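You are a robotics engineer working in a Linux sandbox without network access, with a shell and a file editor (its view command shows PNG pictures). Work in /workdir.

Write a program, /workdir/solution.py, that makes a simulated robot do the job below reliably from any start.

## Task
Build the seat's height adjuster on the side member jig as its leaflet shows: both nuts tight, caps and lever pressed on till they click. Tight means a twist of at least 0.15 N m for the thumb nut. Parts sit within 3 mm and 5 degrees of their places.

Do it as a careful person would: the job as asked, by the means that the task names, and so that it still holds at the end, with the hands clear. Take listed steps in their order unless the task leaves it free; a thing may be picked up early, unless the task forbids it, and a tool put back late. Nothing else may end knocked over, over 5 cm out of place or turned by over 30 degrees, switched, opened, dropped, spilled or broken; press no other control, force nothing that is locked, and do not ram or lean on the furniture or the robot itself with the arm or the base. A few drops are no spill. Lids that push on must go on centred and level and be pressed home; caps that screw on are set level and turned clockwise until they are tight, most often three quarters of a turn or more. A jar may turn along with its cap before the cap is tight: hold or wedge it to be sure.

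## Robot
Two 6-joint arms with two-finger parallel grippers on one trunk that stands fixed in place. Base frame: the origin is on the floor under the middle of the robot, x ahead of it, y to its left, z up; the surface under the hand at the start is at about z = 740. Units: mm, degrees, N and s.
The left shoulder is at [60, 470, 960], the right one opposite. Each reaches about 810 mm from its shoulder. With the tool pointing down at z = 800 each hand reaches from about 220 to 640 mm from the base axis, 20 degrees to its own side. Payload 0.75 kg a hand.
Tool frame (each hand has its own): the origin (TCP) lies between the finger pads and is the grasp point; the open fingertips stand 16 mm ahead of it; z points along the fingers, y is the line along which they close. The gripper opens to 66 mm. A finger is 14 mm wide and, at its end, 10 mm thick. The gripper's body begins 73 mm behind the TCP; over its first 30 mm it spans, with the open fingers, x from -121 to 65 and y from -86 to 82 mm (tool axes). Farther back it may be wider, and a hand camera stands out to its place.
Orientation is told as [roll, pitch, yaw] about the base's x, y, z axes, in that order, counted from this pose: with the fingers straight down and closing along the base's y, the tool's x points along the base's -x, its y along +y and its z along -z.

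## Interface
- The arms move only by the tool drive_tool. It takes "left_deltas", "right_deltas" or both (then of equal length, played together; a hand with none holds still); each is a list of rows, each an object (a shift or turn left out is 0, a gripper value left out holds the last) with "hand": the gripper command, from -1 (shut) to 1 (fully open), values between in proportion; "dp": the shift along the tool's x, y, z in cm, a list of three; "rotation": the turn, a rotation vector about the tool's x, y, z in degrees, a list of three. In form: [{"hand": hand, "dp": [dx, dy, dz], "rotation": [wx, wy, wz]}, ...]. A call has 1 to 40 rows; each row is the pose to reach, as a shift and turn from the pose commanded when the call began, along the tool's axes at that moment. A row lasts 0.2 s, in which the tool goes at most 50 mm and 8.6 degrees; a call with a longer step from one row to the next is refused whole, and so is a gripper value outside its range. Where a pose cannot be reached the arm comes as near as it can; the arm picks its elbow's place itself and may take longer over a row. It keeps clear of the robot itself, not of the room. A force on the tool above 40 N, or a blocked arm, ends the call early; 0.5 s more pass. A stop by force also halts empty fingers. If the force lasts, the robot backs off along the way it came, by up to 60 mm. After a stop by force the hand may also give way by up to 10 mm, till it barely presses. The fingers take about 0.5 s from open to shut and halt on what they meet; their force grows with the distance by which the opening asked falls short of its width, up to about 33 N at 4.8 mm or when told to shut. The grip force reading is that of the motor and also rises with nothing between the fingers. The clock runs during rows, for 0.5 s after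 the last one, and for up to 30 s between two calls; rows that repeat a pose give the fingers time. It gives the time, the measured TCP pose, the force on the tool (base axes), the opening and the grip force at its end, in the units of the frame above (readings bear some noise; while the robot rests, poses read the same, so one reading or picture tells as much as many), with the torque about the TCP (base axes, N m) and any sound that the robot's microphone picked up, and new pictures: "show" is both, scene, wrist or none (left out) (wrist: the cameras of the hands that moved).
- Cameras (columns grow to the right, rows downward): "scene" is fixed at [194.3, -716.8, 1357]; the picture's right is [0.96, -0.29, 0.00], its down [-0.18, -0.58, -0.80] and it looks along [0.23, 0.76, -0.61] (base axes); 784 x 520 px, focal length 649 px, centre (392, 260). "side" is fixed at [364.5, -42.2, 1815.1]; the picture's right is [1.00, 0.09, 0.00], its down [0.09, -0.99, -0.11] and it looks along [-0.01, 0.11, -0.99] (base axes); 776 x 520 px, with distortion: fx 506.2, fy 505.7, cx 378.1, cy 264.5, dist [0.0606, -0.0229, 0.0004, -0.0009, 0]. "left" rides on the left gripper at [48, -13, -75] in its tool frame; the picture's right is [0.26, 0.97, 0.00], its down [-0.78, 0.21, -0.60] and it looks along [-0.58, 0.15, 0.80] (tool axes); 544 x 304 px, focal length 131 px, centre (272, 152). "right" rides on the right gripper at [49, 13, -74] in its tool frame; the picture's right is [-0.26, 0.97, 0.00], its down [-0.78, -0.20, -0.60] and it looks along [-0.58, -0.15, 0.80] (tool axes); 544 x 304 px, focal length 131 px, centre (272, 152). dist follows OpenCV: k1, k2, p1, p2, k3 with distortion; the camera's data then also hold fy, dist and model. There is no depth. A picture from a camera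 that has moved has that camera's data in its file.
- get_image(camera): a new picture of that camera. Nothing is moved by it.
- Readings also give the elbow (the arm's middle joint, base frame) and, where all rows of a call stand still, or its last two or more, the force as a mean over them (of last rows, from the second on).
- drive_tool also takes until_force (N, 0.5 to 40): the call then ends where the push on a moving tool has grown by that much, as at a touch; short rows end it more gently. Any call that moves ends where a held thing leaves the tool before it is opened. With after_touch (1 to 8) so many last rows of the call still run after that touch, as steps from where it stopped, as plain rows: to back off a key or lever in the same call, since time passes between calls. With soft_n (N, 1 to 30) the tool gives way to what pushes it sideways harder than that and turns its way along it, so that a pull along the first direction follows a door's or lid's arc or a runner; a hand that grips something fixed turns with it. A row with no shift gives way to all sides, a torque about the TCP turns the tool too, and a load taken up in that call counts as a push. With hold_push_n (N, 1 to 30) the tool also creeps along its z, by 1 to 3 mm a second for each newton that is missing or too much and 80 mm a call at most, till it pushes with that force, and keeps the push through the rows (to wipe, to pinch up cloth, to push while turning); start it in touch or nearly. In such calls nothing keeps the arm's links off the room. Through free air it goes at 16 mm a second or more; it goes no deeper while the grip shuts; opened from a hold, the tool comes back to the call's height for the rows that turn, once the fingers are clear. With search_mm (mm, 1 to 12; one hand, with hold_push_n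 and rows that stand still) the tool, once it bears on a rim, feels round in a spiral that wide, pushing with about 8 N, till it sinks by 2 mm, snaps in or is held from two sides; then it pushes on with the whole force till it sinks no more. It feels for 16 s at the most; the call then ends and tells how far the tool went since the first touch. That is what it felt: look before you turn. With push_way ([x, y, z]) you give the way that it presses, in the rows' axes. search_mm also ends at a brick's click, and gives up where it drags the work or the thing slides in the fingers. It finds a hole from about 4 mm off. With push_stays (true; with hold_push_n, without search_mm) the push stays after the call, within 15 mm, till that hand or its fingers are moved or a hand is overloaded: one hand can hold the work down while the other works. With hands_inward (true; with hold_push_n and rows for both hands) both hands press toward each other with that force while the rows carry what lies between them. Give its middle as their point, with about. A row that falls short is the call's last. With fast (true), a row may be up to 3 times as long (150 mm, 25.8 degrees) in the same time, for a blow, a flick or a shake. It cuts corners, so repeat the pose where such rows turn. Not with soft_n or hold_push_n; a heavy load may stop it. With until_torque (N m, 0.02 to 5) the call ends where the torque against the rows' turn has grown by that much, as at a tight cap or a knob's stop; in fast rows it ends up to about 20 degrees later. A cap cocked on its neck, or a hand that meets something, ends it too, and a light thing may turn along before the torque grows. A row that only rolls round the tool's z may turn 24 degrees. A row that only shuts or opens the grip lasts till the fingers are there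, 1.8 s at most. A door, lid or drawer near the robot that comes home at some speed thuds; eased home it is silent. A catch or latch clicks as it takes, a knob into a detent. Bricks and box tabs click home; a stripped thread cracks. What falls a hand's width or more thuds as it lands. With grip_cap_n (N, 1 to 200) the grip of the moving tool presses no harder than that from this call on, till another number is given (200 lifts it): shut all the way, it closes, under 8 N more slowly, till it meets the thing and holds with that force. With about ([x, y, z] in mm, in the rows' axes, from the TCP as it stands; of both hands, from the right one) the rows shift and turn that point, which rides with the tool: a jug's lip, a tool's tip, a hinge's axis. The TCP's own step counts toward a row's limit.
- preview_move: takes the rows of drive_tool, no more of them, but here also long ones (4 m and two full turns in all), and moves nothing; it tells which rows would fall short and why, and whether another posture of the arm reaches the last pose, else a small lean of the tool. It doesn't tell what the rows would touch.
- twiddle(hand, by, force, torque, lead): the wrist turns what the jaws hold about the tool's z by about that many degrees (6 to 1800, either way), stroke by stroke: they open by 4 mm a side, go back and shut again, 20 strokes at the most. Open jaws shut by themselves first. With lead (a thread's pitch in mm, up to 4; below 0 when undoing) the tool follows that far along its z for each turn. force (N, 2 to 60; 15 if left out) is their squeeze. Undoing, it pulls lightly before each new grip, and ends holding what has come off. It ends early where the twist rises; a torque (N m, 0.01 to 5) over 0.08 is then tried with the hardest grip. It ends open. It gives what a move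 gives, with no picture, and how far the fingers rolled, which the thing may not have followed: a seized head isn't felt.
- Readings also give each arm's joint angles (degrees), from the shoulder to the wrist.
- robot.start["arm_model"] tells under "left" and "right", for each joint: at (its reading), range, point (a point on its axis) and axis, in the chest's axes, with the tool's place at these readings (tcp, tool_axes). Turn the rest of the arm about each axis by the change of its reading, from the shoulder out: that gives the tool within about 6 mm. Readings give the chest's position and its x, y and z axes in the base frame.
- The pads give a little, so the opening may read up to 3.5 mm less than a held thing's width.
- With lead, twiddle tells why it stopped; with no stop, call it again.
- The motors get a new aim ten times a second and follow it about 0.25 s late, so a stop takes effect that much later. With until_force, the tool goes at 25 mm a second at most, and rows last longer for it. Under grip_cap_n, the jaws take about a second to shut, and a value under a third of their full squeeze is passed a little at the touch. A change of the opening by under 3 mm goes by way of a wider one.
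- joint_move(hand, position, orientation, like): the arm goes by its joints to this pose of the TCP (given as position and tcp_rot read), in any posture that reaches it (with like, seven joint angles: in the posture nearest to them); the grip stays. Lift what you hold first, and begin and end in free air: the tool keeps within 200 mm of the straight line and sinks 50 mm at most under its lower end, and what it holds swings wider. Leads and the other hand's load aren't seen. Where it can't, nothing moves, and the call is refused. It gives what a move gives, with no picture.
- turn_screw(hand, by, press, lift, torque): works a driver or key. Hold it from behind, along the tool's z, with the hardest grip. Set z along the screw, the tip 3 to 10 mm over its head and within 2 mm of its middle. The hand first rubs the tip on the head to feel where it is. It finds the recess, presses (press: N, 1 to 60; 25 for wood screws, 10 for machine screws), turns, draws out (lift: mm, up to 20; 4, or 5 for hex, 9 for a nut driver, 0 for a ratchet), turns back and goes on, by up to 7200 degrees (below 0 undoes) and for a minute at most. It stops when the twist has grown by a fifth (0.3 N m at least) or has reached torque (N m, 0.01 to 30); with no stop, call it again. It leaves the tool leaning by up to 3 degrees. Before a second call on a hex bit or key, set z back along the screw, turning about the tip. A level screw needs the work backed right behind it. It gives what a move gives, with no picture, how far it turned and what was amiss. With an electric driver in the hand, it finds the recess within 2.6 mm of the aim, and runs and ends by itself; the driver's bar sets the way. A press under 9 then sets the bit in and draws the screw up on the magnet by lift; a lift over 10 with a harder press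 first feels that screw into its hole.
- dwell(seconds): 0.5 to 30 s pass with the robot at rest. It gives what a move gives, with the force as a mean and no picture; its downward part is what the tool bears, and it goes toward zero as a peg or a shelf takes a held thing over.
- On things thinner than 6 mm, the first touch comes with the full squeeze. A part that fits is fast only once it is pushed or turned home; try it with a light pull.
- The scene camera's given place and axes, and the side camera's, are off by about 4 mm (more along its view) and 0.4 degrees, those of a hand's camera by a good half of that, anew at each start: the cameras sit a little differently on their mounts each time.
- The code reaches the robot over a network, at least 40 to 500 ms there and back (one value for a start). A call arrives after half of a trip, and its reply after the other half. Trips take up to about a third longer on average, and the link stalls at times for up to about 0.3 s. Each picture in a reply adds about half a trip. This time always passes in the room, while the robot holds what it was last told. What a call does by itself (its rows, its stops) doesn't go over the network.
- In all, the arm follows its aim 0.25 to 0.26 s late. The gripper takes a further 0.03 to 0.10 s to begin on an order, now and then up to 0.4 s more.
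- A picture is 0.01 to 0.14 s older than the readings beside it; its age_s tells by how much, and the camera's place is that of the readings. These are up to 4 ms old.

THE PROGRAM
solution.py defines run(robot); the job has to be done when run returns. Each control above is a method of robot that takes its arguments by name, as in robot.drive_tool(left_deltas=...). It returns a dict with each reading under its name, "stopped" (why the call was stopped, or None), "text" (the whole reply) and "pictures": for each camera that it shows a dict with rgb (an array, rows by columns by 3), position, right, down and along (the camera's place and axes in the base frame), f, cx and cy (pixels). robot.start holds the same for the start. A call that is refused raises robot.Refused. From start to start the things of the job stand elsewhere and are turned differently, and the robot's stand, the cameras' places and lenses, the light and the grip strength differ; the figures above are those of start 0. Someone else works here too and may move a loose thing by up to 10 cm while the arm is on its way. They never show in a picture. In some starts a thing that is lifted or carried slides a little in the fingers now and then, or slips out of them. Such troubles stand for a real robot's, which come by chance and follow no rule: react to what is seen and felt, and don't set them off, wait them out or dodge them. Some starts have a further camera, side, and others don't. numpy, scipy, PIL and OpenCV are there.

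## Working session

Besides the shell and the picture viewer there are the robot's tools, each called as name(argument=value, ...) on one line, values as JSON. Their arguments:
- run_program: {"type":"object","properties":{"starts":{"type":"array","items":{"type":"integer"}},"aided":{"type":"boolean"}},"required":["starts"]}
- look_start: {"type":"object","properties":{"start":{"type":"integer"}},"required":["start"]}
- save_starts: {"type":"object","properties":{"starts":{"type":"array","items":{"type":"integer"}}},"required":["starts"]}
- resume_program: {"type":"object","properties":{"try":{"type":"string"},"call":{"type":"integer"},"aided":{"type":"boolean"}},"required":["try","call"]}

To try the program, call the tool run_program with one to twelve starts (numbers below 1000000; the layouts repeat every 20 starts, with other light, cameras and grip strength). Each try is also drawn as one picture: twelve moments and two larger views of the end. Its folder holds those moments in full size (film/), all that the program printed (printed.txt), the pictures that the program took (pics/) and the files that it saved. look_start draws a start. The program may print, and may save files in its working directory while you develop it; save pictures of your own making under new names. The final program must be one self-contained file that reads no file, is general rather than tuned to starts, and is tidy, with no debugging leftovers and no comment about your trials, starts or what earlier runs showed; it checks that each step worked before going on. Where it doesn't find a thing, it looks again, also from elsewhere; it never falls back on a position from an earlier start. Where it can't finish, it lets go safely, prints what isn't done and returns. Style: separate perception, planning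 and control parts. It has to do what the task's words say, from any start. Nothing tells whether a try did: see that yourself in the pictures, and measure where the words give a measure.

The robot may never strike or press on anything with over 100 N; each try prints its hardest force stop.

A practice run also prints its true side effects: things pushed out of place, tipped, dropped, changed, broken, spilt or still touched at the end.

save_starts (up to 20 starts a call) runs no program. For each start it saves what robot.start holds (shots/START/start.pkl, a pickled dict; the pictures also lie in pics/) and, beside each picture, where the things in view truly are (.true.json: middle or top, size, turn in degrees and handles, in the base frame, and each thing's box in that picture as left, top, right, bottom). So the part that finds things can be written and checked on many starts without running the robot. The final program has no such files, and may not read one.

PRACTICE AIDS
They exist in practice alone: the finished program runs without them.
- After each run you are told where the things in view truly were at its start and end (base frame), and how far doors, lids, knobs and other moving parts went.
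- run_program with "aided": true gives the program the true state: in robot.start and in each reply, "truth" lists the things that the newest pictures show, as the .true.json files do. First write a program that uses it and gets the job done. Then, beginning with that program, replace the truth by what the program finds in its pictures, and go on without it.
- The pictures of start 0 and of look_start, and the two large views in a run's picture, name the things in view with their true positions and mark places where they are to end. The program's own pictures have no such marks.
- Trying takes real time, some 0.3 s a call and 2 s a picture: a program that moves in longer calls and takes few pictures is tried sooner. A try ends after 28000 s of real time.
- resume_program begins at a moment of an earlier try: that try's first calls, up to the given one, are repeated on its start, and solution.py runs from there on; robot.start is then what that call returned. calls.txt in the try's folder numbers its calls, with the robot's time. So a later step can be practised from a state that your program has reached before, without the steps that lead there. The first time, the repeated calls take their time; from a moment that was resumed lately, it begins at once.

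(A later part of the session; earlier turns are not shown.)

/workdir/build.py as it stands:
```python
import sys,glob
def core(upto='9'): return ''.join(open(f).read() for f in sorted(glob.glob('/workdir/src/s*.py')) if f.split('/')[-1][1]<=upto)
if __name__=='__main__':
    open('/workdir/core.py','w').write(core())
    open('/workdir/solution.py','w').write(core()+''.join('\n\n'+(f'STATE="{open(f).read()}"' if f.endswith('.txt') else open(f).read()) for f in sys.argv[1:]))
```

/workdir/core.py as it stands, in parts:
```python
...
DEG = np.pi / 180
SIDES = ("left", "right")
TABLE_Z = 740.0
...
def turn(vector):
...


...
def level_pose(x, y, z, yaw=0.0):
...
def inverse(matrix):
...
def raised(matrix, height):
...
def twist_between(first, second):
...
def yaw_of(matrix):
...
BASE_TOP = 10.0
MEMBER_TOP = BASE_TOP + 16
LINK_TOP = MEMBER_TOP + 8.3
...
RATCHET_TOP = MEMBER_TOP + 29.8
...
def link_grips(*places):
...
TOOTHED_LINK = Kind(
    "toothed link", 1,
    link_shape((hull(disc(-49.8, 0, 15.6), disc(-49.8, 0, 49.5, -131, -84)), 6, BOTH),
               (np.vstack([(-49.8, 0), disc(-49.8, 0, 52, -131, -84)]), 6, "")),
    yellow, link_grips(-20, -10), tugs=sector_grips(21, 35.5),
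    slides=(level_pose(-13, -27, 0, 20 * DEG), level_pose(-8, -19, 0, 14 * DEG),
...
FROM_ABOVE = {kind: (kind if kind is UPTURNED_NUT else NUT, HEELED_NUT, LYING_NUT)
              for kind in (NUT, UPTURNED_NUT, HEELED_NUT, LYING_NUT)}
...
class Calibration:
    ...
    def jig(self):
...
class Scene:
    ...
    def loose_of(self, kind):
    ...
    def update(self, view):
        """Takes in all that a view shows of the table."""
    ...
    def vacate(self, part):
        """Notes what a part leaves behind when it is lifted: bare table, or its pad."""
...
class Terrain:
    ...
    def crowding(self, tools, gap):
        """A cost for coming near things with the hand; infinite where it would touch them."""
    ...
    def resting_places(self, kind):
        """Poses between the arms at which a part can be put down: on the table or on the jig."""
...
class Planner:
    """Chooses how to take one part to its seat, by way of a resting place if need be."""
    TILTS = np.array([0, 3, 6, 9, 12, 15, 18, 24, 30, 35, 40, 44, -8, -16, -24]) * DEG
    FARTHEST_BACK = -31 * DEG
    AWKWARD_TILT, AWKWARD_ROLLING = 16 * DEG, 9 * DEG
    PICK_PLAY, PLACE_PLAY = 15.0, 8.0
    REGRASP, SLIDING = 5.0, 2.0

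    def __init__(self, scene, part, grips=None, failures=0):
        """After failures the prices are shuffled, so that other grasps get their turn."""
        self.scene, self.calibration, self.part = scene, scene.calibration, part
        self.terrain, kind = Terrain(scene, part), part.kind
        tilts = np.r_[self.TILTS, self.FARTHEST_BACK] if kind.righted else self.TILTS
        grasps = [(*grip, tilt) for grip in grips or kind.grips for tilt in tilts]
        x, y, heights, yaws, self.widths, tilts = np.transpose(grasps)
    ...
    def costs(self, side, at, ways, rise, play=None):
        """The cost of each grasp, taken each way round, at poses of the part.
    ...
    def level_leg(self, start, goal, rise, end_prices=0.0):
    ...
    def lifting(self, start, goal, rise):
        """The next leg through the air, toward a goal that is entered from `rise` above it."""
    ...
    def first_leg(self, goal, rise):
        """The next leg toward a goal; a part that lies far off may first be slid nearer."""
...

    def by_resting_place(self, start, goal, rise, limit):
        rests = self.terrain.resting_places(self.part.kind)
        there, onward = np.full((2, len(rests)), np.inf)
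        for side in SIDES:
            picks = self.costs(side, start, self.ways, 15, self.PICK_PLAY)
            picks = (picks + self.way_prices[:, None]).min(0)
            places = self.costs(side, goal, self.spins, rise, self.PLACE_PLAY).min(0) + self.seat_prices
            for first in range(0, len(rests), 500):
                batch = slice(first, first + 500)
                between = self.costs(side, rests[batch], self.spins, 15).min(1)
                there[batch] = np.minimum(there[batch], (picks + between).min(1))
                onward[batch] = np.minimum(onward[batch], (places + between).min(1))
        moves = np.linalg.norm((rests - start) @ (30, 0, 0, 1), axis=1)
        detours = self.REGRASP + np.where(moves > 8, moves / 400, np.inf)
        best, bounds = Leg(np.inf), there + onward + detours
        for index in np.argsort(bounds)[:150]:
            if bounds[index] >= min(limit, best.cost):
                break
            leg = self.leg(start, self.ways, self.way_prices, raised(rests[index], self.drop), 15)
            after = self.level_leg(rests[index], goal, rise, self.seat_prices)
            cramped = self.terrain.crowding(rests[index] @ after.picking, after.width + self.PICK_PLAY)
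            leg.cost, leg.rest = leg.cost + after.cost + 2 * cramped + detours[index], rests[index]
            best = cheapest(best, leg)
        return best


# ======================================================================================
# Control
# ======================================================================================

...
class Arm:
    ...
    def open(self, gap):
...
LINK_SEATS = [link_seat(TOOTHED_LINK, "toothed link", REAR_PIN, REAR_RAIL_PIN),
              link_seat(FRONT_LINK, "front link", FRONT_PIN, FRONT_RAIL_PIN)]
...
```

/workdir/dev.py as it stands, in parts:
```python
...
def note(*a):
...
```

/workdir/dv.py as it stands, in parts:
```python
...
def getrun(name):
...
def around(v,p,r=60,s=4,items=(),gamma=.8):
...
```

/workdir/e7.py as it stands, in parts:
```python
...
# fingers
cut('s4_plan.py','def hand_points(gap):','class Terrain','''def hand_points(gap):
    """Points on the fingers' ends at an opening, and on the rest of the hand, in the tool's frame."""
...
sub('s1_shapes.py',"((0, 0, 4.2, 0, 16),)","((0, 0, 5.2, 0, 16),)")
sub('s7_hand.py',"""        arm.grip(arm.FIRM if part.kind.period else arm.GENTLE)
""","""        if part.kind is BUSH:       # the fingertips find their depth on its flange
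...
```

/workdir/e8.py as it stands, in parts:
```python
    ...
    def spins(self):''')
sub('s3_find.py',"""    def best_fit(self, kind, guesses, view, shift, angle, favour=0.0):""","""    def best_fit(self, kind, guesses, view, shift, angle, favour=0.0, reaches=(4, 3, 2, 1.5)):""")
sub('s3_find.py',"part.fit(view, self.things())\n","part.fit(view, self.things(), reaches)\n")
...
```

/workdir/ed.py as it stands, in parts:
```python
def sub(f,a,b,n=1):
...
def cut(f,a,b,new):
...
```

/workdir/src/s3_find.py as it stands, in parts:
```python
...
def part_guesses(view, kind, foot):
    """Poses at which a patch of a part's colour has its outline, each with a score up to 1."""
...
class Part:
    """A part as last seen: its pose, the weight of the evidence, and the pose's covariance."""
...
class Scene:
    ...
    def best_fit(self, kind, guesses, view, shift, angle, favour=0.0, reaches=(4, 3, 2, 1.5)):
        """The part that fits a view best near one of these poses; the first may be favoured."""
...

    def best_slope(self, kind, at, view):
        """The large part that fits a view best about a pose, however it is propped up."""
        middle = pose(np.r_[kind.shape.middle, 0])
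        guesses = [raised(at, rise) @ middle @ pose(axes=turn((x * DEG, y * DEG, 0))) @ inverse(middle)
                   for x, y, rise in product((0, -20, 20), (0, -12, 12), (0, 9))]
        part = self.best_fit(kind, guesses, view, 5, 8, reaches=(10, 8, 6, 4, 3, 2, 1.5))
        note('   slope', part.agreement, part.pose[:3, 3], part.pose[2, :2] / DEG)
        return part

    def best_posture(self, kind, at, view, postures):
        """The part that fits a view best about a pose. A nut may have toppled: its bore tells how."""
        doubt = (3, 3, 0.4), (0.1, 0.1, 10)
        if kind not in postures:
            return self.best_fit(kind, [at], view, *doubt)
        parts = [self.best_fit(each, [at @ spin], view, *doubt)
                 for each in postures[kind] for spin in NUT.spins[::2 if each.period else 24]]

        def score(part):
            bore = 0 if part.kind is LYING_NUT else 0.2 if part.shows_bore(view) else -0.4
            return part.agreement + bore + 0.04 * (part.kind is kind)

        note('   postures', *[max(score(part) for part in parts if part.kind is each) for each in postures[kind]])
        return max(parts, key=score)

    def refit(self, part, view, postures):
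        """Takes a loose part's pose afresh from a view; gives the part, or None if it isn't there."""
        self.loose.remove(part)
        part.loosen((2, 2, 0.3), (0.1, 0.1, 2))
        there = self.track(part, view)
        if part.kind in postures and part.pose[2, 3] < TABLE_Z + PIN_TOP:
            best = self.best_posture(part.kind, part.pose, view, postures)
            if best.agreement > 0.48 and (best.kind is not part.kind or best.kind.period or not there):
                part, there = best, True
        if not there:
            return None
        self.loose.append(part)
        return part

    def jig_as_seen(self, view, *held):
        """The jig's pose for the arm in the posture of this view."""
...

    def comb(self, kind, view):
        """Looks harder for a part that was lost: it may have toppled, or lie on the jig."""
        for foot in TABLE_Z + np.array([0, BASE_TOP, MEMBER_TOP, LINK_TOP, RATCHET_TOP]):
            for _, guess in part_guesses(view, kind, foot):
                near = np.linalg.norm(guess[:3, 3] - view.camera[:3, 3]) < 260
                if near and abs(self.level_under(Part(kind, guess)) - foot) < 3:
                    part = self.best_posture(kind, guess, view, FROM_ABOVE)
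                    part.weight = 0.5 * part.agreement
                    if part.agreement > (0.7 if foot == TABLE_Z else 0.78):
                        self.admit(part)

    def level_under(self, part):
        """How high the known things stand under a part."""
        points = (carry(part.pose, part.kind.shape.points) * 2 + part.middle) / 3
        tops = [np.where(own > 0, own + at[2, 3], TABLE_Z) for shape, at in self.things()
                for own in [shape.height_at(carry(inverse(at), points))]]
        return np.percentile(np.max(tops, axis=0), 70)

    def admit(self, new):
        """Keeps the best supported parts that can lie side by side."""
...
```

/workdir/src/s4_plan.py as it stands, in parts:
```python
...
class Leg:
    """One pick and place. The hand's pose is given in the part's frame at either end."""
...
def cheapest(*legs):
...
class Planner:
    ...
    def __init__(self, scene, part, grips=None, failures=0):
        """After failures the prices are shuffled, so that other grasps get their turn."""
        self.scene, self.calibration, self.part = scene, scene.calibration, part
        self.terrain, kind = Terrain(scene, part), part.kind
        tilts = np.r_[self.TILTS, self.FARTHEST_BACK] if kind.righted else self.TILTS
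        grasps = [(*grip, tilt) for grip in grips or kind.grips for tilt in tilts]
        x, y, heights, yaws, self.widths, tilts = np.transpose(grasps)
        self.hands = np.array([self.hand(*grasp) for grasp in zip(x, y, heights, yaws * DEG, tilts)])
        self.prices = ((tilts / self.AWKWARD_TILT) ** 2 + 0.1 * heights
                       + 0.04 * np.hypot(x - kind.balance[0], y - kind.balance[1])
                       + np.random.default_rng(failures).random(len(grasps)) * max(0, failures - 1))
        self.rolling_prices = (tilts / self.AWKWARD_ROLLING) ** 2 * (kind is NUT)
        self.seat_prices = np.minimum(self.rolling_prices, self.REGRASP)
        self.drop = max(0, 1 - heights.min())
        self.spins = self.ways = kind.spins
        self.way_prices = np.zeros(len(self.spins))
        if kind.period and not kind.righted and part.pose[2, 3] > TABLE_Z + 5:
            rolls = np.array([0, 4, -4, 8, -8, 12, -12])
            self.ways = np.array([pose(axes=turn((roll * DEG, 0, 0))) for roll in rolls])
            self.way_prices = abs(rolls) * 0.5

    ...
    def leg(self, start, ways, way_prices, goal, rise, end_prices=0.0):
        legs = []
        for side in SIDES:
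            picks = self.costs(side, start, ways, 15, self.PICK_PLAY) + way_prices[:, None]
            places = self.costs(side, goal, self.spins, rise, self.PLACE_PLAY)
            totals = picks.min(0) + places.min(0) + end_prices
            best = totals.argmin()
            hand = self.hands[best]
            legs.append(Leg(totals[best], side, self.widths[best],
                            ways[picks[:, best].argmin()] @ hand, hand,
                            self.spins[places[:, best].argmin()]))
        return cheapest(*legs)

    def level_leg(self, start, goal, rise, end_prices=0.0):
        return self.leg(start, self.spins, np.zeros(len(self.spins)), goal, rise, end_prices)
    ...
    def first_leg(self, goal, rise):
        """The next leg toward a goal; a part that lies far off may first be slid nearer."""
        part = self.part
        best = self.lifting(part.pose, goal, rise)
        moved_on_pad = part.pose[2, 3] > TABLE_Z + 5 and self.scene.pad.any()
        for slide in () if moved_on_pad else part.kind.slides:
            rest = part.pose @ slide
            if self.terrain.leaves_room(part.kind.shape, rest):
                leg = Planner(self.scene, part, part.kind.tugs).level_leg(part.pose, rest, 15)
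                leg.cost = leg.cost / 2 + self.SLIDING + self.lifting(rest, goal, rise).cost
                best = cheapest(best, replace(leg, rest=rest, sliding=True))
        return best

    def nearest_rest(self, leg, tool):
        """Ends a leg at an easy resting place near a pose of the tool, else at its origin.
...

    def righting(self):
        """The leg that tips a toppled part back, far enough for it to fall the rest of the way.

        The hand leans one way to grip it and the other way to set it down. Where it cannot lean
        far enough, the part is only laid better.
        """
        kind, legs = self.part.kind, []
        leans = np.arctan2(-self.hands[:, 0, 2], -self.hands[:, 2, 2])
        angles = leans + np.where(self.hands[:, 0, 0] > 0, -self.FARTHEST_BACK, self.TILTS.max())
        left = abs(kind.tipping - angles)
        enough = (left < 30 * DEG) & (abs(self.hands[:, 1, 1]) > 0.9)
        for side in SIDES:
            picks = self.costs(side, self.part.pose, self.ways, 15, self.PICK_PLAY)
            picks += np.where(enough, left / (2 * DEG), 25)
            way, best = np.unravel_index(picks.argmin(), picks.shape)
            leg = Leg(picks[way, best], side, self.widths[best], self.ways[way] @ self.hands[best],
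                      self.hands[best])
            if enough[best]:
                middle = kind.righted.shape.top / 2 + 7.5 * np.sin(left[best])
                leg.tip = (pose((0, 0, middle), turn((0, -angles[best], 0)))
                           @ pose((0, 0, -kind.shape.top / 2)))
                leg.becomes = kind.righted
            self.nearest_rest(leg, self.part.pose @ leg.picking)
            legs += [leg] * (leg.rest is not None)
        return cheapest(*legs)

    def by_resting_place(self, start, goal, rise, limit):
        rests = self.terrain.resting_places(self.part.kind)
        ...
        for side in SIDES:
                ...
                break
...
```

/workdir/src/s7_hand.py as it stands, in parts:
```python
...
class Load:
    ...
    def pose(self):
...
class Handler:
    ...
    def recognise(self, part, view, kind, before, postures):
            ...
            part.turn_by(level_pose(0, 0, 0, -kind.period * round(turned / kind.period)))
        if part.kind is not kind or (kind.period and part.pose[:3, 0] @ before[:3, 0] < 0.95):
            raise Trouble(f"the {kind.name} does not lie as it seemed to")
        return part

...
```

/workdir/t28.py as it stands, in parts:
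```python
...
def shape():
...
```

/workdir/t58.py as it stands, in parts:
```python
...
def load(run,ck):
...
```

```bash
cd /workdir && cat > e9.py <<'EOF'
from ed import *
cut('s3_find.py','    def best_slope(','    def best_posture(','''    def propped(self, part, view):
        """The part as it is, or propped up askew about there if a view shows that much better."""
        if not part.kind.large or part.agreement > 0.85:
            return part
        middle = pose(np.r_[part.kind.shape.middle, 0])
        guesses = [raised(part.pose, rise) @ middle @ pose(axes=turn((x * DEG, y * DEG, 0)))
                   @ inverse(middle) for x, y, rise in product((0, -20, 20), (0, -12, 12), (0, 9))]
        best = self.best_fit(part.kind, guesses, view, 5, 8, reaches=(10, 8, 6, 4, 3, 2, 1.5))
        best.weight = best.agreement
        note('   slope', part.kind.name, part.agreement, best.agreement, best.pose[:3, 3], best.pose[2, :2] / DEG)
        return best if best.agreement > max(0.88, part.agreement + 0.14) else part

''')
sub('s3_find.py','''                part, there = best, True
        if not there:
            return None
        self.loose.append(part)
        return part
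''','''                part, there = best, True
        best = self.propped(part, view)
        if not there and best is part:
            return None
        self.loose.append(best)
        return best
''')
cut('s3_find.py','    def comb(','    def level_under(','''    def comb(self, kind, view):
        """Looks harder for a part that was lost: it may have toppled, or lie on or against the jig."""
        for foot in TABLE_Z + np.array([0, BASE_TOP, MEMBER_TOP, LINK_TOP, RATCHET_TOP]):
            for rank, (_, guess) in enumerate(part_guesses(view, kind, foot)):
                part = Part(kind, guess)
                if np.linalg.norm(guess[:3, 3] - view.camera[:3, 3]) > 260:
                    continue
                if abs(self.level_under(part) - foot) < 3:
                    part = self.best_posture(kind, guess, view, FROM_ABOVE)
                    part.weight = 0.5 * part.agreement
                if rank == 0:
                    part = self.propped(part, view)
                if part.agreement > (0.7 if foot == TABLE_Z else 0.78):
                    self.admit(part)

''')
sub('s7_hand.py','''        if part.kind is not kind or (kind.period and part.pose[:3, 0] @ before[:3, 0] < 0.95):
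''','''        ahead, _, upright = (part.pose * before)[:3, :3].sum(0)
        if part.kind is not kind or (kind.period and (ahead < 0.95 or upright < 0.994)):
''')
sub('s4_plan.py','if kind.period and not kind.righted and part.pose[2, 3] > TABLE_Z + 5:','if kind.large and part.pose[2, 3] > TABLE_Z + 3:')
sub('s4_plan.py','for slide in () if moved_on_pad else part.kind.slides:','for slide in () if moved_on_pad or part.pose[2, 2] < 0.998 else part.kind.slides:')
EOF
python3 e9.py; cat t58.py; cat t10.py; cat dev.py; ls runs/034_start406 runs/034_start415
```

```text
from dv import *
import base64,zlib
ALL=KINDS+(LYING_NUT,UPTURNED_NUT,HEELED_NUT)
def load(run,ck):
    st=pickle.loads(zlib.decompress(base64.b64decode(open(f'runs/{run}/ck_{ck}.txt').read())));s0=st['start'];s0['pictures']=st['pictures']
    K={h:Kinematics(s0,h) for h in SIDES};C=Calibration(s0,K);C.values,C.covariance=st['values'],st['cov'];S=Scene(C)
    S.loose,S.mounted=[[Part(ALL[k],*r) for k,*r in st[n]] for n in('loose','mounted')]
    S.table,S.pad=[np.unpackbits(st[n]).reshape(S.table.shape[0],-1)>0 for n in('table','pad')]
    return S,C
def tl(T): return int(round(np.degrees(np.arccos(-T[2,2]))))
def show(T,marks=()):
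    im=cv2.applyColorMap((T.heights*4).clip(0,255).astype(np.uint8),cv2.COLORMAP_JET);im=cv2.resize(im,None,fx=3,fy=3,interpolation=cv2.INTER_NEAREST)
    for p in marks: cv2.circle(im,tuple((((p[:2]-T.scene.places[0,0])/2+.5)*3).astype(int).tolist()),1,(255,255,255),-1)
    return im[::-1]
if __name__=='__main__':
    S,C=load(sys.argv[1],2);p=S.loose_of(TOOTHED_LINK)[0];P=Planner(S,p);goal=C.jig@LINK_SEATS[0].pose
    print(C.values[:6]/DEG,C.values[14:20]/DEG,p.pose[:3,3],C.jig[:3,3])
    for sl in(np.eye(4),)+p.kind.slides:
        r=p.pose@sl;T=Planner(S,p,p.kind.tugs)
        print(P.terrain.leaves_room(p.kind.shape,r),'tug',T.level_leg(p.pose,r,15).cost,'free',T.costs('left',r,T.spins,15).min(),'bar',P.costs('left',r,P.ways,15,15).min(),'free',P.costs('left',r,P.ways,15).min(),'lift',P.lifting(r,goal,22.7).cost)
    cv2.imwrite('v/a.png',show(P.terrain,carry(p.pose,p.kind.shape.points))[400:1200])
from dv import *
import time
from lay import truth
J=pickle.load(open('jigs.pkl','rb'))
KN={k.name:k for k in KINDS}
def mypose(t):
    F=level_pose(*t['centre'][:2],t['foot_top_z'][0],t['yaw']*DEG)
    return F@{'toothed link':level_pose(9.5,17,0),'ratchet unit':level_pose(0,0,0,np.pi/2),'height lever':level_pose(54.5,0,0,np.pi)}.get(t['name'],np.eye(4)) if KN[t['name']].period else level_pose(*F[:3,3])
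def link(a,b,z): return level_pose(*(np.add(a,b)/2),z,np.arctan2(b[1]-a[1],b[0]-a[0]))
SEATS=[(BUSH,level_pose(*p,26),20) for p in(REAR_PIN,FRONT_PIN)]+[(TOOTHED_LINK,link(REAR_PIN,REAR_RAIL_PIN,28.3),18),(FRONT_LINK,link(FRONT_PIN,FRONT_RAIL_PIN,28.3),18)]+[(CAP,level_pose(*p,36),10) for p in(REAR_PIN,FRONT_PIN,REAR_RAIL_PIN,FRONT_RAIL_PIN)]+[(RATCHET,level_pose(30,-18,26),40)]+[(NUT,level_pose(*p,55),11) for p in STUDS]+[(LEVER,level_pose(30,-18,55,np.pi/2),12),(HUB_CAP,level_pose(30,-18,66),5)]
def tl(T): return int(round(np.degrees(np.arccos(-T[2,2]))))
if __name__=='__main__':
  for s in map(int,sys.argv[1:]) if sys.argv[1:] else range(20):
    st=shot(s);K={h:Kinematics(st,h) for h in SIDES};C=Calibration(st,K);C.values[-4:-2]=J[s][:2];S=Scene(C);t0=time.time()
    for t in truth(s):
        if t['name'] in KN: S.loose.append(Part(KN[t['name']],mypose(t)))
    x,y=np.moveaxis(S.places,2,0);S.table=(x>232)&(y<J[s][1]+450)&~((x>J[s][0]+285)&(abs(y-J[s][1]-60)<230))
    for p in S.loose:
        if p.kind.stored:S.table&=~(abs(S.local(p.pose)-(0,-8))<(90,45)).all(2)
    out=[];q5=180
    for k,seat,rise in SEATS:
        goal=C.jig@seat;cands=[p for p in S.loose if p.kind is k]
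        if not cands: out.append('?');continue
        p=min(cands,key=lambda p:np.linalg.norm(p.middle-goal[:3,3]));o=''
        for n in range(3):
            leg=Planner(S,p).first_leg(goal,rise+5)
            if not np.isfinite(leg.cost): o+='FAIL';S.vacate(p);break
            a=p.pose@leg.picking;dest=(goal if leg.rest is None else leg.rest)@leg.spin;b=dest@leg.placing;k_=K[leg.side]
            q=np.array(sweep(k_,*[k_.joints(within_reach(k_,raised(T,TRAVEL_Z-z))) for T,z in((a,p.pose[2,3]),(b,dest[2,3]))],30))/DEG;q5=min(q5,q[:,4].min())
            if abs(np.diff(q,axis=0)).max(initial=0)>12:o+='JUMP';print(q)
            o+=f'{leg.side[0]}{tl(a)}'+(f'/{tl(b)}' if tl(a)!=tl(b) else'')+('' if leg.rest is None else 'm' if dest[2,3]>750 else 't');S.vacate(p);p.pose=dest
            if leg.rest is None:break
            S.loose.append(p)
        p.pose=goal;S.mounted.append(p);out.append(k.name[:2]+':'+o)
    print(s,int(J[s][1]),*out,'q5 %d %.0fs'%(q5,time.time()-t0),flush=True)
# ---- development hooks
import pickle as _pickle, time as _time
ALL=KINDS+(LYING_NUT,UPTURNED_NUT,HEELED_NUT)
def kind_no(k): return [each.shape for each in ALL].index(k.shape)
LOG=[];_T0=_time.time()
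def note(*a):
    with open('notes.txt','a') as f: print(len(LOG),*[np.round(x,2) if isinstance(x,(np.ndarray,float,np.floating)) else x for x in a],file=f)
np.set_printoptions(precision=2,suppress=True,linewidth=200)
_call=Rig.call;NCALL=[0]
def _logged(self,control,**k):
    r=_call(self,control,**k);NCALL[0]+=1
    LOG.append(dict(kind='call',n=NCALL[0],control=control,args=k,reply={a:b for a,b in r.items() if a not in('pictures',)}));return r
Rig.call=_logged
_look=Arm.look
def _looked(self):
    v=_look(self);v.index=len(LOG)
    LOG.append(dict(kind='view',n=NCALL[0],side=self.side,picture=dict(rgb=v.rgb,f=v.focal,cx=v.centre[0]+.5,cy=v.centre[1]+.5),joints=v.joints,gap=v.gap,camera=v.camera,values=self.calibration.values.copy()));return v
Arm.look=_looked
_pic=Rig.picture
def _counted(self,side): NCALL[0]+=1;return _pic(self,side)
Rig.picture=_counted
def save(rig):
    st=dict(rig.robot.start);st['pictures']={k:{a:b for a,b in p.items() if a!='rgb'} for k,p in st.get('pictures',{}).items()}
    for e in LOG:
        if e['kind']=='view' and e['picture']['rgb'].ndim==3: e['picture']=dict(e['picture'],rgb=cv2.imencode('.png',e['picture']['rgb'])[1].ravel())
    _pickle.dump(dict(log=LOG,start=st,values=rig.calibration.values,sightings=rig.calibration.sightings),open('log.pkl','wb'));note('wall',_time.time()-_T0,'t',rig.reply['t'])
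_track=Scene.track
def _tracked(self,part,view,*a):
    p0=part.pose.copy();t=Part(part.kind,p0,1,part.doubt.copy());t.loosen(.3,.1);ag,sh,at,_=t.fit(view,self.things(part),*a);ok=_track(self,part,view,*a);d=twist_between(p0,at)
    LOG[view.index].setdefault('parts',[]).append((kind_no(part.kind),inverse(view.camera)@at))
    note('  track',view.index,part.kind.name,ok,ag,sh,d[:3],d[3:]/DEG,'z',at[2,3]-TABLE_Z,'gap',view.gap);return ok
Scene.track=_tracked
import base64 as _b64,zlib as _zl
def checkpoint(job,tag):
    C=job.rig.calibration;S=job.scene;pp=lambda L:[(kind_no(p.kind),p.pose,p.weight,p.doubt) for p in L]
    st=dict(call=NCALL[0],start={k:v for k,v in START[0].items() if k!='pictures'},pictures={h:{a:b for a,b in START[0]['pictures'][h].items() if a!='rgb'} for h in SIDES},active=job.rig.active.side,values=C.values,cov=C.covariance,sightings=C.sightings,loose=pp(S.loose),mounted=pp(S.mounted),table=np.packbits(S.table),pad=np.packbits(S.pad),arms={h:(a.command,a.parked) for h,a in job.rig.arms.items()})
    open(f'ck_{tag}.txt','w').write(_b64.b64encode(_zl.compress(_pickle.dumps(st))).decode());note('CHECKPOINT',tag,'call',NCALL[0])
START=[None]
class _Resumed:
    def __init__(s,robot,start): s._r=robot;s.start=start
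    def __getattr__(s,k): return getattr(s._r,k)
def make_job(robot):
    if 'STATE' not in globals(): START[0]=robot.start;return Job(robot)
    st=_pickle.loads(_zl.decompress(_b64.b64decode(STATE)));s0=START[0]=st['start']
    s0['pictures']=st['pictures']
    job=Job(_Resumed(robot,s0));job.rig.reply=robot.start if 'left_position' in robot.start else robot.dwell(seconds=.5)
    C=job.rig.calibration;S=job.scene;C.values,C.covariance,C.sightings=st['values'],st['cov'],st['sightings'];NCALL[0]=st['call']
    S.loose,S.mounted=[[Part(ALL[k],*r) for k,*r in st[n]] for n in('loose','mounted')]
    S.table,S.pad=[np.pad(u:=np.unpackbits(st[n]).reshape(S.table.shape[0],-1)>0,((0,0),(S.table.shape[1]-u.shape[1],0))) for n in('table','pad')]
    job.rig.active=job.rig.arms[st['active']]
    for h,a in job.rig.arms.items(): a.command,a.parked=st['arms'][h]
    return job
def extra(r): return [l for l in r['text'].split('\n') if not l.startswith(('t:','left_','right_','chest','left joints','right joints'))]
runs/034_start406:
calls.txt
ck_0.txt
ck_1.txt
ck_2.txt
film
film.png
log.pkl
notes.txt
pics
printed.txt
solution.py

runs/034_start415:
calls.txt
ck_0.txt
ck_1.txt
ck_2.txt
film
film.png
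log.pkl
notes.txt
pics
printed.txt
solution.py
```

```bash
cd /workdir && cat > t62.py <<'EOF'
from t58 import *
import core,time
core.note=lambda *a:None
for run,views in(('034_start406',(134,138,140,142,159)),('034_start415',(194,196,198,200)),('034_start403',None)):
    d,C0,V=getrun(run);S,C=load(run,2);C.values=C0.values
    if views is None: views=[i for i in V if i>150][:12]
    S.vacate(S.loose_of(TOOTHED_LINK)[0]);t0=time.time()
    for i in views:
        if i in V: S.update(V[i])
    print('after update',[(p.pose[:3,3].round(),round(p.weight,2)) for p in S.loose_of(TOOTHED_LINK)])
    for i in views:
        if i in V: S.comb(TOOTHED_LINK,V[i])
    for p in S.loose_of(TOOTHED_LINK):
        print(run,'%.0fs'%(time.time()-t0),p.pose[:3,3],p.pose[2,:2]/DEG,p.weight)
        for f in (0,2):
            leg=Planner(S,p,failures=f).first_leg(C.jig@LINK_SEATS[0].pose,22.7);print(' cost',leg.cost,leg.side,leg.rest is not None,None if leg.picking is None else ((p.pose@leg.picking)[:3,2],twist_between(leg.picking,leg.placing)[3:]/DEG))
EOF
python3 t62.py; python3 t10.py 0 1 2 3 4 5 6 7 8 9 > v/t10a.txt & python3 t10.py 10 11 12 13 14 15 16 17 18 19 > v/t10b.txt; wait; cat v/t10a.txt v/t10b.txt
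```

```text
after update []
034_start406 78s [492.02  34.25 745.07] [ -1.9  -23.04] 0.9841269841269841
 cost 21.366668352776955 left True (array([-0.21, -0.46, -0.86]), array([10.39, -0.  , -6.  ]))
 cost 21.55323536298814 left True (array([-0.21, -0.46, -0.86]), array([10.39, -0.  , -6.  ]))
after update []
034_start415 59s [476.96  63.78 770.86] [17.7   4.49] 0.9878419452887538
 cost inf left False (array([-0.3 , -0.1 , -0.95]), array([0., 0., 0.]))
 cost inf left False (array([-0.3 , -0.1 , -0.95]), array([0., 0., 0.]))
after update [(array([527., -18., 752.]), 0.15)]
034_start403 93s [527.82 -19.4  752.41] [1.46 0.37] 1.0
 cost 18.66071793526489 right True (array([ 0.16,  0.36, -0.92]), array([ 3.65, -0.  ,  1.63]))
 cost 19.668030638728823 right True (array([ 0.16,  0.36, -0.92]), array([ 3.65, -0.  ,  1.63]))
0 56 pi:l15 pi:l0 to:l24mr9 fr:l0 re:l15 re:l8 re:l12 re:l8 ra:r15 th:r0ml6 th:r9 he:r15tr24 hu:r18 q5 41 22s
1 118 pi:l12 pi:l0 to:l18ml24ml8 fr:l8 re:l12 re:l0 re:l3 re:l0 ra:r15tl9 th:l12 th:r0tl0 he:r0tl6 hu:l18 q5 43 25s
2 59 pi:l15 pi:l16 to:l24mr9 fr:l0 re:r6 re:l0 re:l12 re:l0 ra:r30 th:r0ml6 th:r12 he:r30 hu:r18 q5 42 20s
3 -35 pi:l0tr0 pi:l3 to:l30ml30mr18 fr:l15 re:l0tr0 re:l3 re:l0tr0 re:l0 ra:r12 th:r9 th:r3 he:r18 hu:r9 q5 42 18s
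4 -187 pi:r0 pi:l30 to:r14/12 fr:l35tr3 re:r12 re:l30 re:r18 re:l24 ra:r3 th:r0 th:r0 he:r0 hu:r0 q5 28 11s
5 55 pi:l15 pi:l0 to:l12ml18mr9 fr:l0 re:l15 re:l0 re:l12 re:l0 ra:r18 th:l6 th:r9 he:r24 hu:r18 q5 42 15s
6 58 pi:l15 pi:l0 to:l24mr9 fr:l0 re:l15 re:l0 re:l12 re:l0 ra:r24 th:r3ml6 th:r12 he:r6ml0 hu:r18 q5 42 19s
7 112 pi:l12 pi:l0 to:l15ml5/3 fr:l3 re:l12 re:l0 re:l6 re:l0 ra:l40ml3 th:l12 th:r0tl0 he:r30tl0 hu:r0tl3 q5 39 30s
8 54 pi:r6 pi:l0 to:l24mr9 fr:l0 re:l15 re:l0 re:l12 re:l8 ra:r24 th:r0ml6 th:r9 he:r24 hu:r18 q5 41 20s
9 -131 pi:r8 pi:l15 to:r14/12 fr:l24 re:r8 re:l15 re:l3mr0 re:l9 ra:r0 th:r0 th:r8 he:r0 hu:r0 q5 39 11s
10 -39 pi:l0mr0 pi:l0 to:l24mr20/18 fr:l9 re:l0mr0 re:l0 re:l30 re:l0 ra:r9 th:r6 th:r0 he:r12 hu:r3 q5 38 16s
11 116 pi:l12 pi:l0 to:l12ml6 fr:l0 re:l12 re:l0 re:l3 re:l0 ra:r40tl9 th:l12 th:r0tl0 he:r18tl0 hu:l30 q5 34 27s
12 -140 pi:r8 pi:l15 to:l35mr12/9 fr:l9 re:r12 re:r9 re:r24 re:l9 ra:r3 th:r3 th:r0 he:r0 hu:r8 q5 40 12s
13 68 pi:l12 pi:l8 to:l6ml3 fr:l0 re:l15 re:l0 re:l9 re:l0 ra:r30 th:r12ml3 th:r12 he:r6ml8 hu:r18 q5 42 17s
14 15 pi:l30 pi:l3 to:l24ml35mr9 fr:l16 re:r6 re:l0 re:l24 re:l0 ra:r30tr18 th:r18 th:r9 he:r0tl12 hu:r18 q5 41 22s
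15 14 pi:l30 pi:l0 to:l30ml35mr9 fr:l16 re:l30 re:l0 re:l24 re:l0 ra:r24 th:r18 th:r9 he:r0tl12 hu:r18 q5 38 17s
16 11 pi:r30 pi:l0 to:l40mr9 fr:l3 re:l30 re:l0 re:l24 re:l0 ra:r12tr16 th:l15 th:r9 he:r24 hu:r18 q5 38 19s
17 -139 pi:r24 pi:l15 to:r17/12 fr:l24 re:r24 re:l18 re:l3mr0 re:l12 ra:r3 th:r3 th:r0 he:r0 hu:r8 q5 39 12s
18 5 pi:l30 pi:l0 to:l24ml35mr9 fr:l9 re:r12 re:l0 re:r9 re:l0 ra:r12 th:r15 th:r30 he:r24 hu:r15 q5 36 17s
19 -36 pi:l0mr0 pi:l0 to:l24mr22/18 fr:l12 re:l8mr0 re:l0 re:l30 re:l0 ra:r9 th:r6 th:r3 he:r8 hu:r3 q5 38 15s
```

```bash
cd /workdir && cat > t63.py <<'EOF'
from t58 import *
import core,time
core.note=lambda *a:None
run='034_start415';d,C0,V=getrun(run);S,C=load(run,2);C.values=C0.values
S.vacate(S.loose_of(TOOTHED_LINK)[0]);S.comb(TOOTHED_LINK,V[202]);p=S.loose_of(TOOTHED_LINK)[0];print(p.pose,inverse(C.jig)@p.pose)
for g in [link_grips(x) for x in(-30,-20,-10,0,12,25)]+[p.kind.tugs]:
    P=Planner(S,p,g)
    print(g[0],[(P.costs(s,p.pose,P.ways,15).min().round(1),P.costs(s,p.pose,P.ways,15,15).min().round(1)) for s in SIDES],P.lifting(p.pose,C.jig@LINK_SEATS[0].pose,22.7).cost)
cv2.imwrite('v/a.png',around(V[202],p.middle,110,4,[(p.kind.shape,inverse(V[202].camera)@p.pose)]))
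EOF
python3 t63.py
```

```text
[[ -0.95   0.07   0.32 477.5 ]
 [ -0.05  -1.     0.07  64.21]
 [  0.32   0.05   0.95 769.7 ]
 [  0.     0.     0.     1.  ]] [[-0.95  0.08  0.31 56.65]
 [-0.05 -1.    0.08 55.49]
 [ 0.32  0.05  0.95 29.58]
 [ 0.    0.    0.    1.  ]]
(-30, 0, -1.5, 0, 22) [(np.float64(1.7), np.float64(1.9)), (np.float64(inf), np.float64(inf))] inf
(-20, 0, -1.5, 0, 22) [(np.float64(1.4), np.float64(3.6)), (np.float64(inf), np.float64(inf))] inf
(-10, 0, -1.5, 0, 22) [(np.float64(1.4), np.float64(2.3)), (np.float64(inf), np.float64(inf))] inf
(0, 0, -1.5, 0, 22) [(np.float64(1.3), np.float64(1.4)), (np.float64(inf), np.float64(inf))] 29.03864731040521
(12, 0, -1.5, 0, 22) [(np.float64(1.3), np.float64(1.3)), (np.float64(inf), np.float64(inf))] 16.25280031563109
(25, 0, -1.5, 0, 22) [(np.float64(1.4), np.float64(1.4)), (np.float64(10.8), np.float64(10.8))] 13.492338838702622
(np.float64(-56.11482178958973), np.float64(-20.028055965712767), -1.5, 72.5, 35.5) [(np.float64(inf), np.float64(inf)), (np.float64(inf), np.float64(inf))] inf
```

View /workdir/v/a.png

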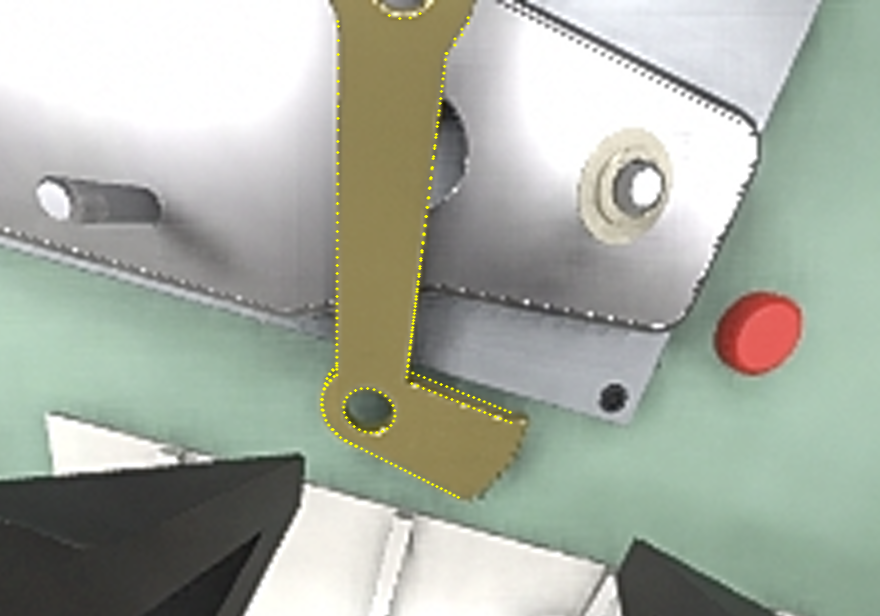

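```bash
cd /workdir && cat > e10.py <<'EOF'
from ed import *
cut('s4_plan.py','    def righting(self):','    def by_resting_place(','''    def best_pick(self, side, prices=0.0):
        """A leg that begins with an arm's easiest grasp, and that grasp's number."""
        picks = self.costs(side, self.part.pose, self.ways, 15, self.PICK_PLAY)
        picks += self.way_prices[:, None] + prices
        way, best = np.unravel_index(picks.argmin(), picks.shape)
        hand = self.hands[best]
        return Leg(picks[way, best], side, self.widths[best], self.ways[way] @ hand, hand), best

    def laid_down(self, legs):
        """The easiest of these legs, ended at a resting place."""
        for leg in legs:
            self.nearest_rest(leg, self.part.pose @ leg.picking)
        return cheapest(*[leg for leg in legs if leg.rest is not None])

    def levelling(self):
        """The leg that lays a part flat which lies askew."""
        return self.laid_down([self.best_pick(side)[0] for side in SIDES])

    def righting(self):
        """The leg that tips a toppled part back, far enough for it to fall the rest of the way.

        The hand leans one way to grip it and the other way to set it down. Where it cannot lean
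        far enough, the part is only laid better.
        """
        kind, legs = self.part.kind, []
        leans = np.arctan2(-self.hands[:, 0, 2], -self.hands[:, 2, 2])
        angles = leans + np.where(self.hands[:, 0, 0] > 0, -self.FARTHEST_BACK, self.TILTS.max())
        left = abs(kind.tipping - angles)
        enough = (left < 30 * DEG) & (abs(self.hands[:, 1, 1]) > 0.9)
        for side in SIDES:
            leg, best = self.best_pick(side, np.where(enough, left / (2 * DEG), 25))
            if enough[best]:
                middle = kind.righted.shape.top / 2 + 7.5 * np.sin(left[best])
                leg.tip = (pose((0, 0, middle), turn((0, -angles[best], 0)))
                           @ pose((0, 0, -kind.shape.top / 2)))
                leg.becomes = kind.righted
            legs.append(leg)
        return self.laid_down(legs)

''')
sub('s4_plan.py','''        best = self.lifting(part.pose, goal, rise)
        moved_on_pad''','''        best = self.lifting(part.pose, goal, rise)
        if part.pose[2, 2] < np.cos(4 * DEG):
            return best if np.isfinite(best.cost) else self.levelling()
        moved_on_pad''')
sub('s4_plan.py','for slide in () if moved_on_pad or part.pose[2, 2] < 0.998 else part.kind.slides:','for slide in () if moved_on_pad else part.kind.slides:')
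EOF
python3 e10.py; cat >> t63.py <<'EOF'
l=Planner(S,p).first_leg(C.jig@LINK_SEATS[0].pose,22.7);print(l.cost,l.side,l.rest,l.spin)
p.pose=l.rest;l=Planner(S,p).first_leg(C.jig@LINK_SEATS[0].pose,22.7);print(l.cost,l.side,l.rest,l.spin)
EOF
python3 t63.py | tail -18; python3 build.py dev.py x9.py; cat nt.sh f.sh
```

```text
(-30, 0, -1.5, 0, 22) [(np.float64(1.7), np.float64(1.9)), (np.float64(inf), np.float64(inf))] inf
(-20, 0, -1.5, 0, 22) [(np.float64(1.4), np.float64(3.6)), (np.float64(inf), np.float64(inf))] inf
(-10, 0, -1.5, 0, 22) [(np.float64(1.4), np.float64(2.3)), (np.float64(inf), np.float64(inf))] inf
(0, 0, -1.5, 0, 22) [(np.float64(1.3), np.float64(1.4)), (np.float64(inf), np.float64(inf))] 29.03864731040521
(12, 0, -1.5, 0, 22) [(np.float64(1.3), np.float64(1.3)), (np.float64(inf), np.float64(inf))] 16.25280031563109
(25, 0, -1.5, 0, 22) [(np.float64(1.4), np.float64(1.4)), (np.float64(10.8), np.float64(10.8))] 13.492338838702622
(np.float64(-56.11482178958973), np.float64(-20.028055965712767), -1.5, 72.5, 35.5) [(np.float64(inf), np.float64(inf)), (np.float64(inf), np.float64(inf))] inf
2.723373397059779 left [[  0.    -1.     0.   462.46]
 [  1.     0.     0.    32.82]
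 [  0.     0.     1.   766.  ]
 [  0.     0.     0.     1.  ]] [[1. 0. 0. 0.]
 [0. 1. 0. 0.]
 [0. 0. 1. 0.]
 [0. 0. 0. 1.]]
inf left None [[1. 0. 0. 0.]
 [0. 1. 0. 0.]
 [0. 0. 1. 0.]
 [0. 0. 0. 1.]]
grep -v "  track\|  jig\|CHECKPOINT\|  approach\|  drift" runs/$1/notes.txt | sed 's/; the commanded pose is now the measured one//g; s/stopped in row [0-9]* ([a-z]* hand)://g; s/  */ /g' | cut -c1-${2:-190}
grep -v "  jig\|CHECK\|  drift" runs/$1/notes.txt | awk -v a=$2 -v b=$3 '$1>=a && $1<=b' | sed 's/  */ /g; s/; the commanded pose.*//' | cut -c1-${4:-160}
```

```bash
cd /workdir && cat > t64.py <<'EOF'
from t58 import *
import core,time
core.note=lambda *a:None
run='034_start415';d,C0,V=getrun(run);S,C=load(run,2);C.values=C0.values
S.vacate(S.loose_of(TOOTHED_LINK)[0]);S.comb(TOOTHED_LINK,V[202]);p=S.loose_of(TOOTHED_LINK)[0];goal=C.jig@LINK_SEATS[0].pose;print('goal',goal[:3,3],yaw_of(goal)/DEG)
for it in range(2):
    P=Planner(S,p);rests=P.terrain.resting_places(p.kind);print(len(rests))
    for s in SIDES:
        picks=P.costs(s,p.pose,P.ways,15,15).min(0);places=P.costs(s,goal,P.spins,22,8).min(0);bt=P.costs(s,rests,P.spins,15).min(1)
        th=(picks+bt).min(1);on=(places+bt).min(1)
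        print(s,'pick',picks.min(),'place',places.min(),'there yaws',sorted({int(round(yaw_of(r)/DEG)) for r in rests[np.isfinite(th)]}),'onward',[(*r[:3,3].round(),round(yaw_of(r)/DEG)) for r in rests[np.isfinite(on)]][:12] and sorted({int(round(yaw_of(r)/DEG)) for r in rests[np.isfinite(on)]}))
    p.pose=level_pose(462.46,32.82,766,np.pi/2)
EOF
python3 t64.py
```

```text
goal [402.13 -90.7  768.41] -162.9258208066749
181
left pick 2.3077381253984317 place inf there yaws [-165, -150, -120, -105, -90, -75, -60, -45, -30, -15, 0, 15, 30, 45, 60, 75, 90, 105, 120, 135, 150, 165, 180] onward []
right pick inf place 0.1181501628582837 there yaws [] onward [-150, -135, -120, -105, -90, -75, -60, -45, -30, -15, 45, 60, 75, 90, 105, 120, 135, 150, 165, 180]
181
left pick 2.5595413515472534 place inf there yaws [-165, -150, -120, -105, -90, -75, -60, -45, -30, -15, 0, 15, 30, 45, 60, 75, 90, 105, 120, 135, 150, 165, 180] onward []
right pick inf place 0.1181501628582837 there yaws [] onward [-150, -135, -120, -105, -90, -75, -60, -45, -30, -15, 45, 60, 75, 90, 105, 120, 135, 150, 165, 180]
```

```bash
cd /workdir && cat > e11.py <<'EOF'
from ed import *
cut('s4_plan.py','    def best_pick(self','    def by_resting_place(',open('src_035/s4_plan.py').read().split('    def righting(self):')[1].split('    def by_resting_place(')[0].join(['    def righting(self):','']))
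cut('s4_plan.py','    def by_resting_place(',None,'''    def by_resting_place(self, start, goal, rise, limit):
        """The leg to the best place for a new grasp, which may be the first of two such places."""
        rests = self.terrain.resting_places(self.part.kind)
        picks, places, holds = [], [], []
        for side in SIDES:
            picks.append(self.costs(side, start, self.ways, 15, self.PICK_PLAY))
            places.append(self.costs(side, goal, self.spins, rise, self.PLACE_PLAY) + self.seat_prices)
            holds.append(np.vstack([self.costs(side, batch, self.spins, 15).min(1)
                                    for batch in np.array_split(rests, 1 + len(rests) // 500)]))
        holds = np.hstack(holds)
        there = (holds + (np.hstack(picks) + self.way_prices[:, None]).min(0)).min(1)
        onward = (holds + np.hstack(places).min(0)).min(1)
        roundabout = (holds + (holds + onward[:, None]).min(0, initial=np.inf)).min(1) + self.ROUNDABOUT
        moves = np.linalg.norm((rests - start) @ (30, 0, 0, 1), axis=1)
        detours = self.REGRASP + np.where(moves > 8, moves / 400, np.inf)
        best, bounds = Leg(np.inf), there + np.minimum(onward, roundabout) + detours
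        for index in np.argsort(bounds)[:200]:
            if bounds[index] >= min(limit, best.cost):
                break
            rest = rests[index]
            leg = self.leg(start, self.ways, self.way_prices, raised(rest, self.drop), 15)
            after = self.level_leg(rest, goal, rise, self.seat_prices)
            if np.isinf(after.cost):
                after = self.level_leg(rest, rest, 15, roundabout[index])
            cramped = self.terrain.crowding(rest @ after.picking, after.width + self.PICK_PLAY)
            leg.cost, leg.rest = leg.cost + after.cost + 2 * cramped + detours[index], rest
            best = cheapest(best, leg)
        return best
''')
sub('s4_plan.py','REGRASP, SLIDING = 5.0, 2.0','SLIDING, REGRASP, ROUNDABOUT = 2.0, 5.0, 30.0')
sub('s4_plan.py','''        if part.pose[2, 2] < np.cos(4 * DEG):
            return best if np.isfinite(best.cost) else self.levelling()
''','')
sub('s4_plan.py','for slide in () if moved_on_pad else part.kind.slides:','for slide in () if moved_on_pad or part.pose[2, 2] < 0.998 else part.kind.slides:')
EOF
python3 e11.py; sed -n '/def righting/,/def by_resting/p' src/s4_plan.py; cat > t64.py <<'EOF'
from t58 import *
import core,time
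core.note=lambda *a:None
run='034_start415';d,C0,V=getrun(run);S,C=load(run,2);C.values=C0.values
S.vacate(S.loose_of(TOOTHED_LINK)[0]);S.comb(TOOTHED_LINK,V[202]);p=S.loose_of(TOOTHED_LINK)[0];goal=C.jig@LINK_SEATS[0].pose;print('goal',goal[:3,3],yaw_of(goal)/DEG)
for it in range(5):
    t0=time.time();l=Planner(S,p).first_leg(goal,22.7);print(l.cost,l.side,l.sliding,None if l.rest is None else (l.rest[:3,3],yaw_of(l.rest)/DEG),'%.1fs'%(time.time()-t0))
    if l.rest is None:break
    p.pose=l.rest
EOF
python3 t64.py
```

```text
    def righting(self):
        """The leg that tips a toppled part back, far enough for it to fall the rest of the way.

        The hand leans one way to grip it and the other way to set it down. Where it cannot lean
        far enough, the part is only laid better.
        """
        kind, legs = self.part.kind, []
        leans = np.arctan2(-self.hands[:, 0, 2], -self.hands[:, 2, 2])
        angles = leans + np.where(self.hands[:, 0, 0] > 0, -self.FARTHEST_BACK, self.TILTS.max())
        left = abs(kind.tipping - angles)
        enough = (left < 30 * DEG) & (abs(self.hands[:, 1, 1]) > 0.9)
        for side in SIDES:
            picks = self.costs(side, self.part.pose, self.ways, 15, self.PICK_PLAY)
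            picks += np.where(enough, left / (2 * DEG), 25)
            way, best = np.unravel_index(picks.argmin(), picks.shape)
            leg = Leg(picks[way, best], side, self.widths[best], self.ways[way] @ self.hands[best],
                      self.hands[best])
            if enough[best]:
                middle = kind.righted.shape.top / 2 + 7.5 * np.sin(left[best])
                leg.tip = (pose((0, 0, middle), turn((0, -angles[best], 0)))
                           @ pose((0, 0, -kind.shape.top / 2)))
                leg.becomes = kind.righted
            self.nearest_rest(leg, self.part.pose @ leg.picking)
            legs += [leg] * (leg.rest is not None)
        return min(legs, key=lambda leg: leg.cost, default=Leg(np.inf))

    def by_resting_place(self, start, goal, rise, limit):
goal [402.13 -90.7  768.41] -162.9258208066749
45.324935399619406 left False (array([464.24, 261.32, 740.  ]), np.float64(-45.000000000000014)) 2.5s
20.480653462859927 left False (array([468.73,  29.79, 766.  ]), np.float64(-90.00000000000001)) 2.1s
10.09556291114918 right False None 1.0s
```

```bash
cd /workdir && python3 - <<'EOF'
from ed import *
sub('s4_plan.py','        return min(legs, key=lambda leg: leg.cost, default=Leg(np.inf))\n\n    def by_resting','        return cheapest(*legs)\n\n    def by_resting')
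EOF
grep -n "def cheapest" -A2 src/s4_plan.py; python3 build.py dev.py x9.py; (python3 t10.py 3 14 15 7 11 > v/t10a.txt & python3 t10.py 1 16 18 19 10 > v/t10b.txt; wait); cat v/t10a.txt v/t10b.txt; python3 build.py dev.py x9.py
```

```text
179:def cheapest(*legs):
180-    return min(legs, key=lambda leg: leg.cost, default=Leg(np.inf))
181-
3 -35 pi:l0tr0 pi:l3 to:l30ml30mr18 fr:l15 re:l0tr0 re:l3 re:l0tr0 re:l0 ra:r12 th:r9 th:r3 he:r18 hu:r9 q5 42 18s
14 15 pi:l30 pi:l3 to:l24ml35mr9 fr:l16 re:r6 re:l0 re:l24 re:l0 ra:r30tr18 th:r18 th:r9 he:r0tl12 hu:r18 q5 41 23s
15 14 pi:l30 pi:l0 to:l30ml35mr9 fr:l16 re:l30 re:l0 re:l24 re:l0 ra:r24 th:r18 th:r9 he:r0tl12 hu:r18 q5 38 19s
7 112 pi:l12 pi:l0 to:l15ml5/3 fr:l3 re:l12 re:l0 re:l6 re:l0 ra:l40ml3 th:l12 th:r0tl0 he:r30tl0 hu:r0tl3 q5 39 30s
11 116 pi:l12 pi:l0 to:l12ml6 fr:l0 re:l12 re:l0 re:l3 re:l0 ra:r40tl9 th:l12 th:r0tl0 he:r18tl0 hu:l30 q5 34 26s
1 118 pi:l12 pi:l0 to:l18ml24ml8 fr:l8 re:l12 re:l0 re:l3 re:l0 ra:r15tl9 th:l12 th:r0tl0 he:r0tl6 hu:l18 q5 43 27s
16 11 pi:r30 pi:l0 to:l40mr9 fr:l3 re:l30 re:l0 re:l24 re:l0 ra:r12tr16 th:l15 th:r9 he:r24 hu:r18 q5 38 20s
18 5 pi:l30 pi:l0 to:l24ml35mr9 fr:l9 re:r12 re:l0 re:r9 re:l0 ra:r12 th:r15 th:r30 he:r24 hu:r15 q5 36 19s
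19 -36 pi:l0mr0 pi:l0 to:l24mr22/18 fr:l12 re:l8mr0 re:l0 re:l30 re:l0 ra:r9 th:r6 th:r3 he:r8 hu:r3 q5 38 17s
10 -39 pi:l0mr0 pi:l0 to:l24mr20/18 fr:l9 re:l0mr0 re:l0 re:l30 re:l0 ra:r9 th:r6 th:r0 he:r12 hu:r3 q5 38 16s
```

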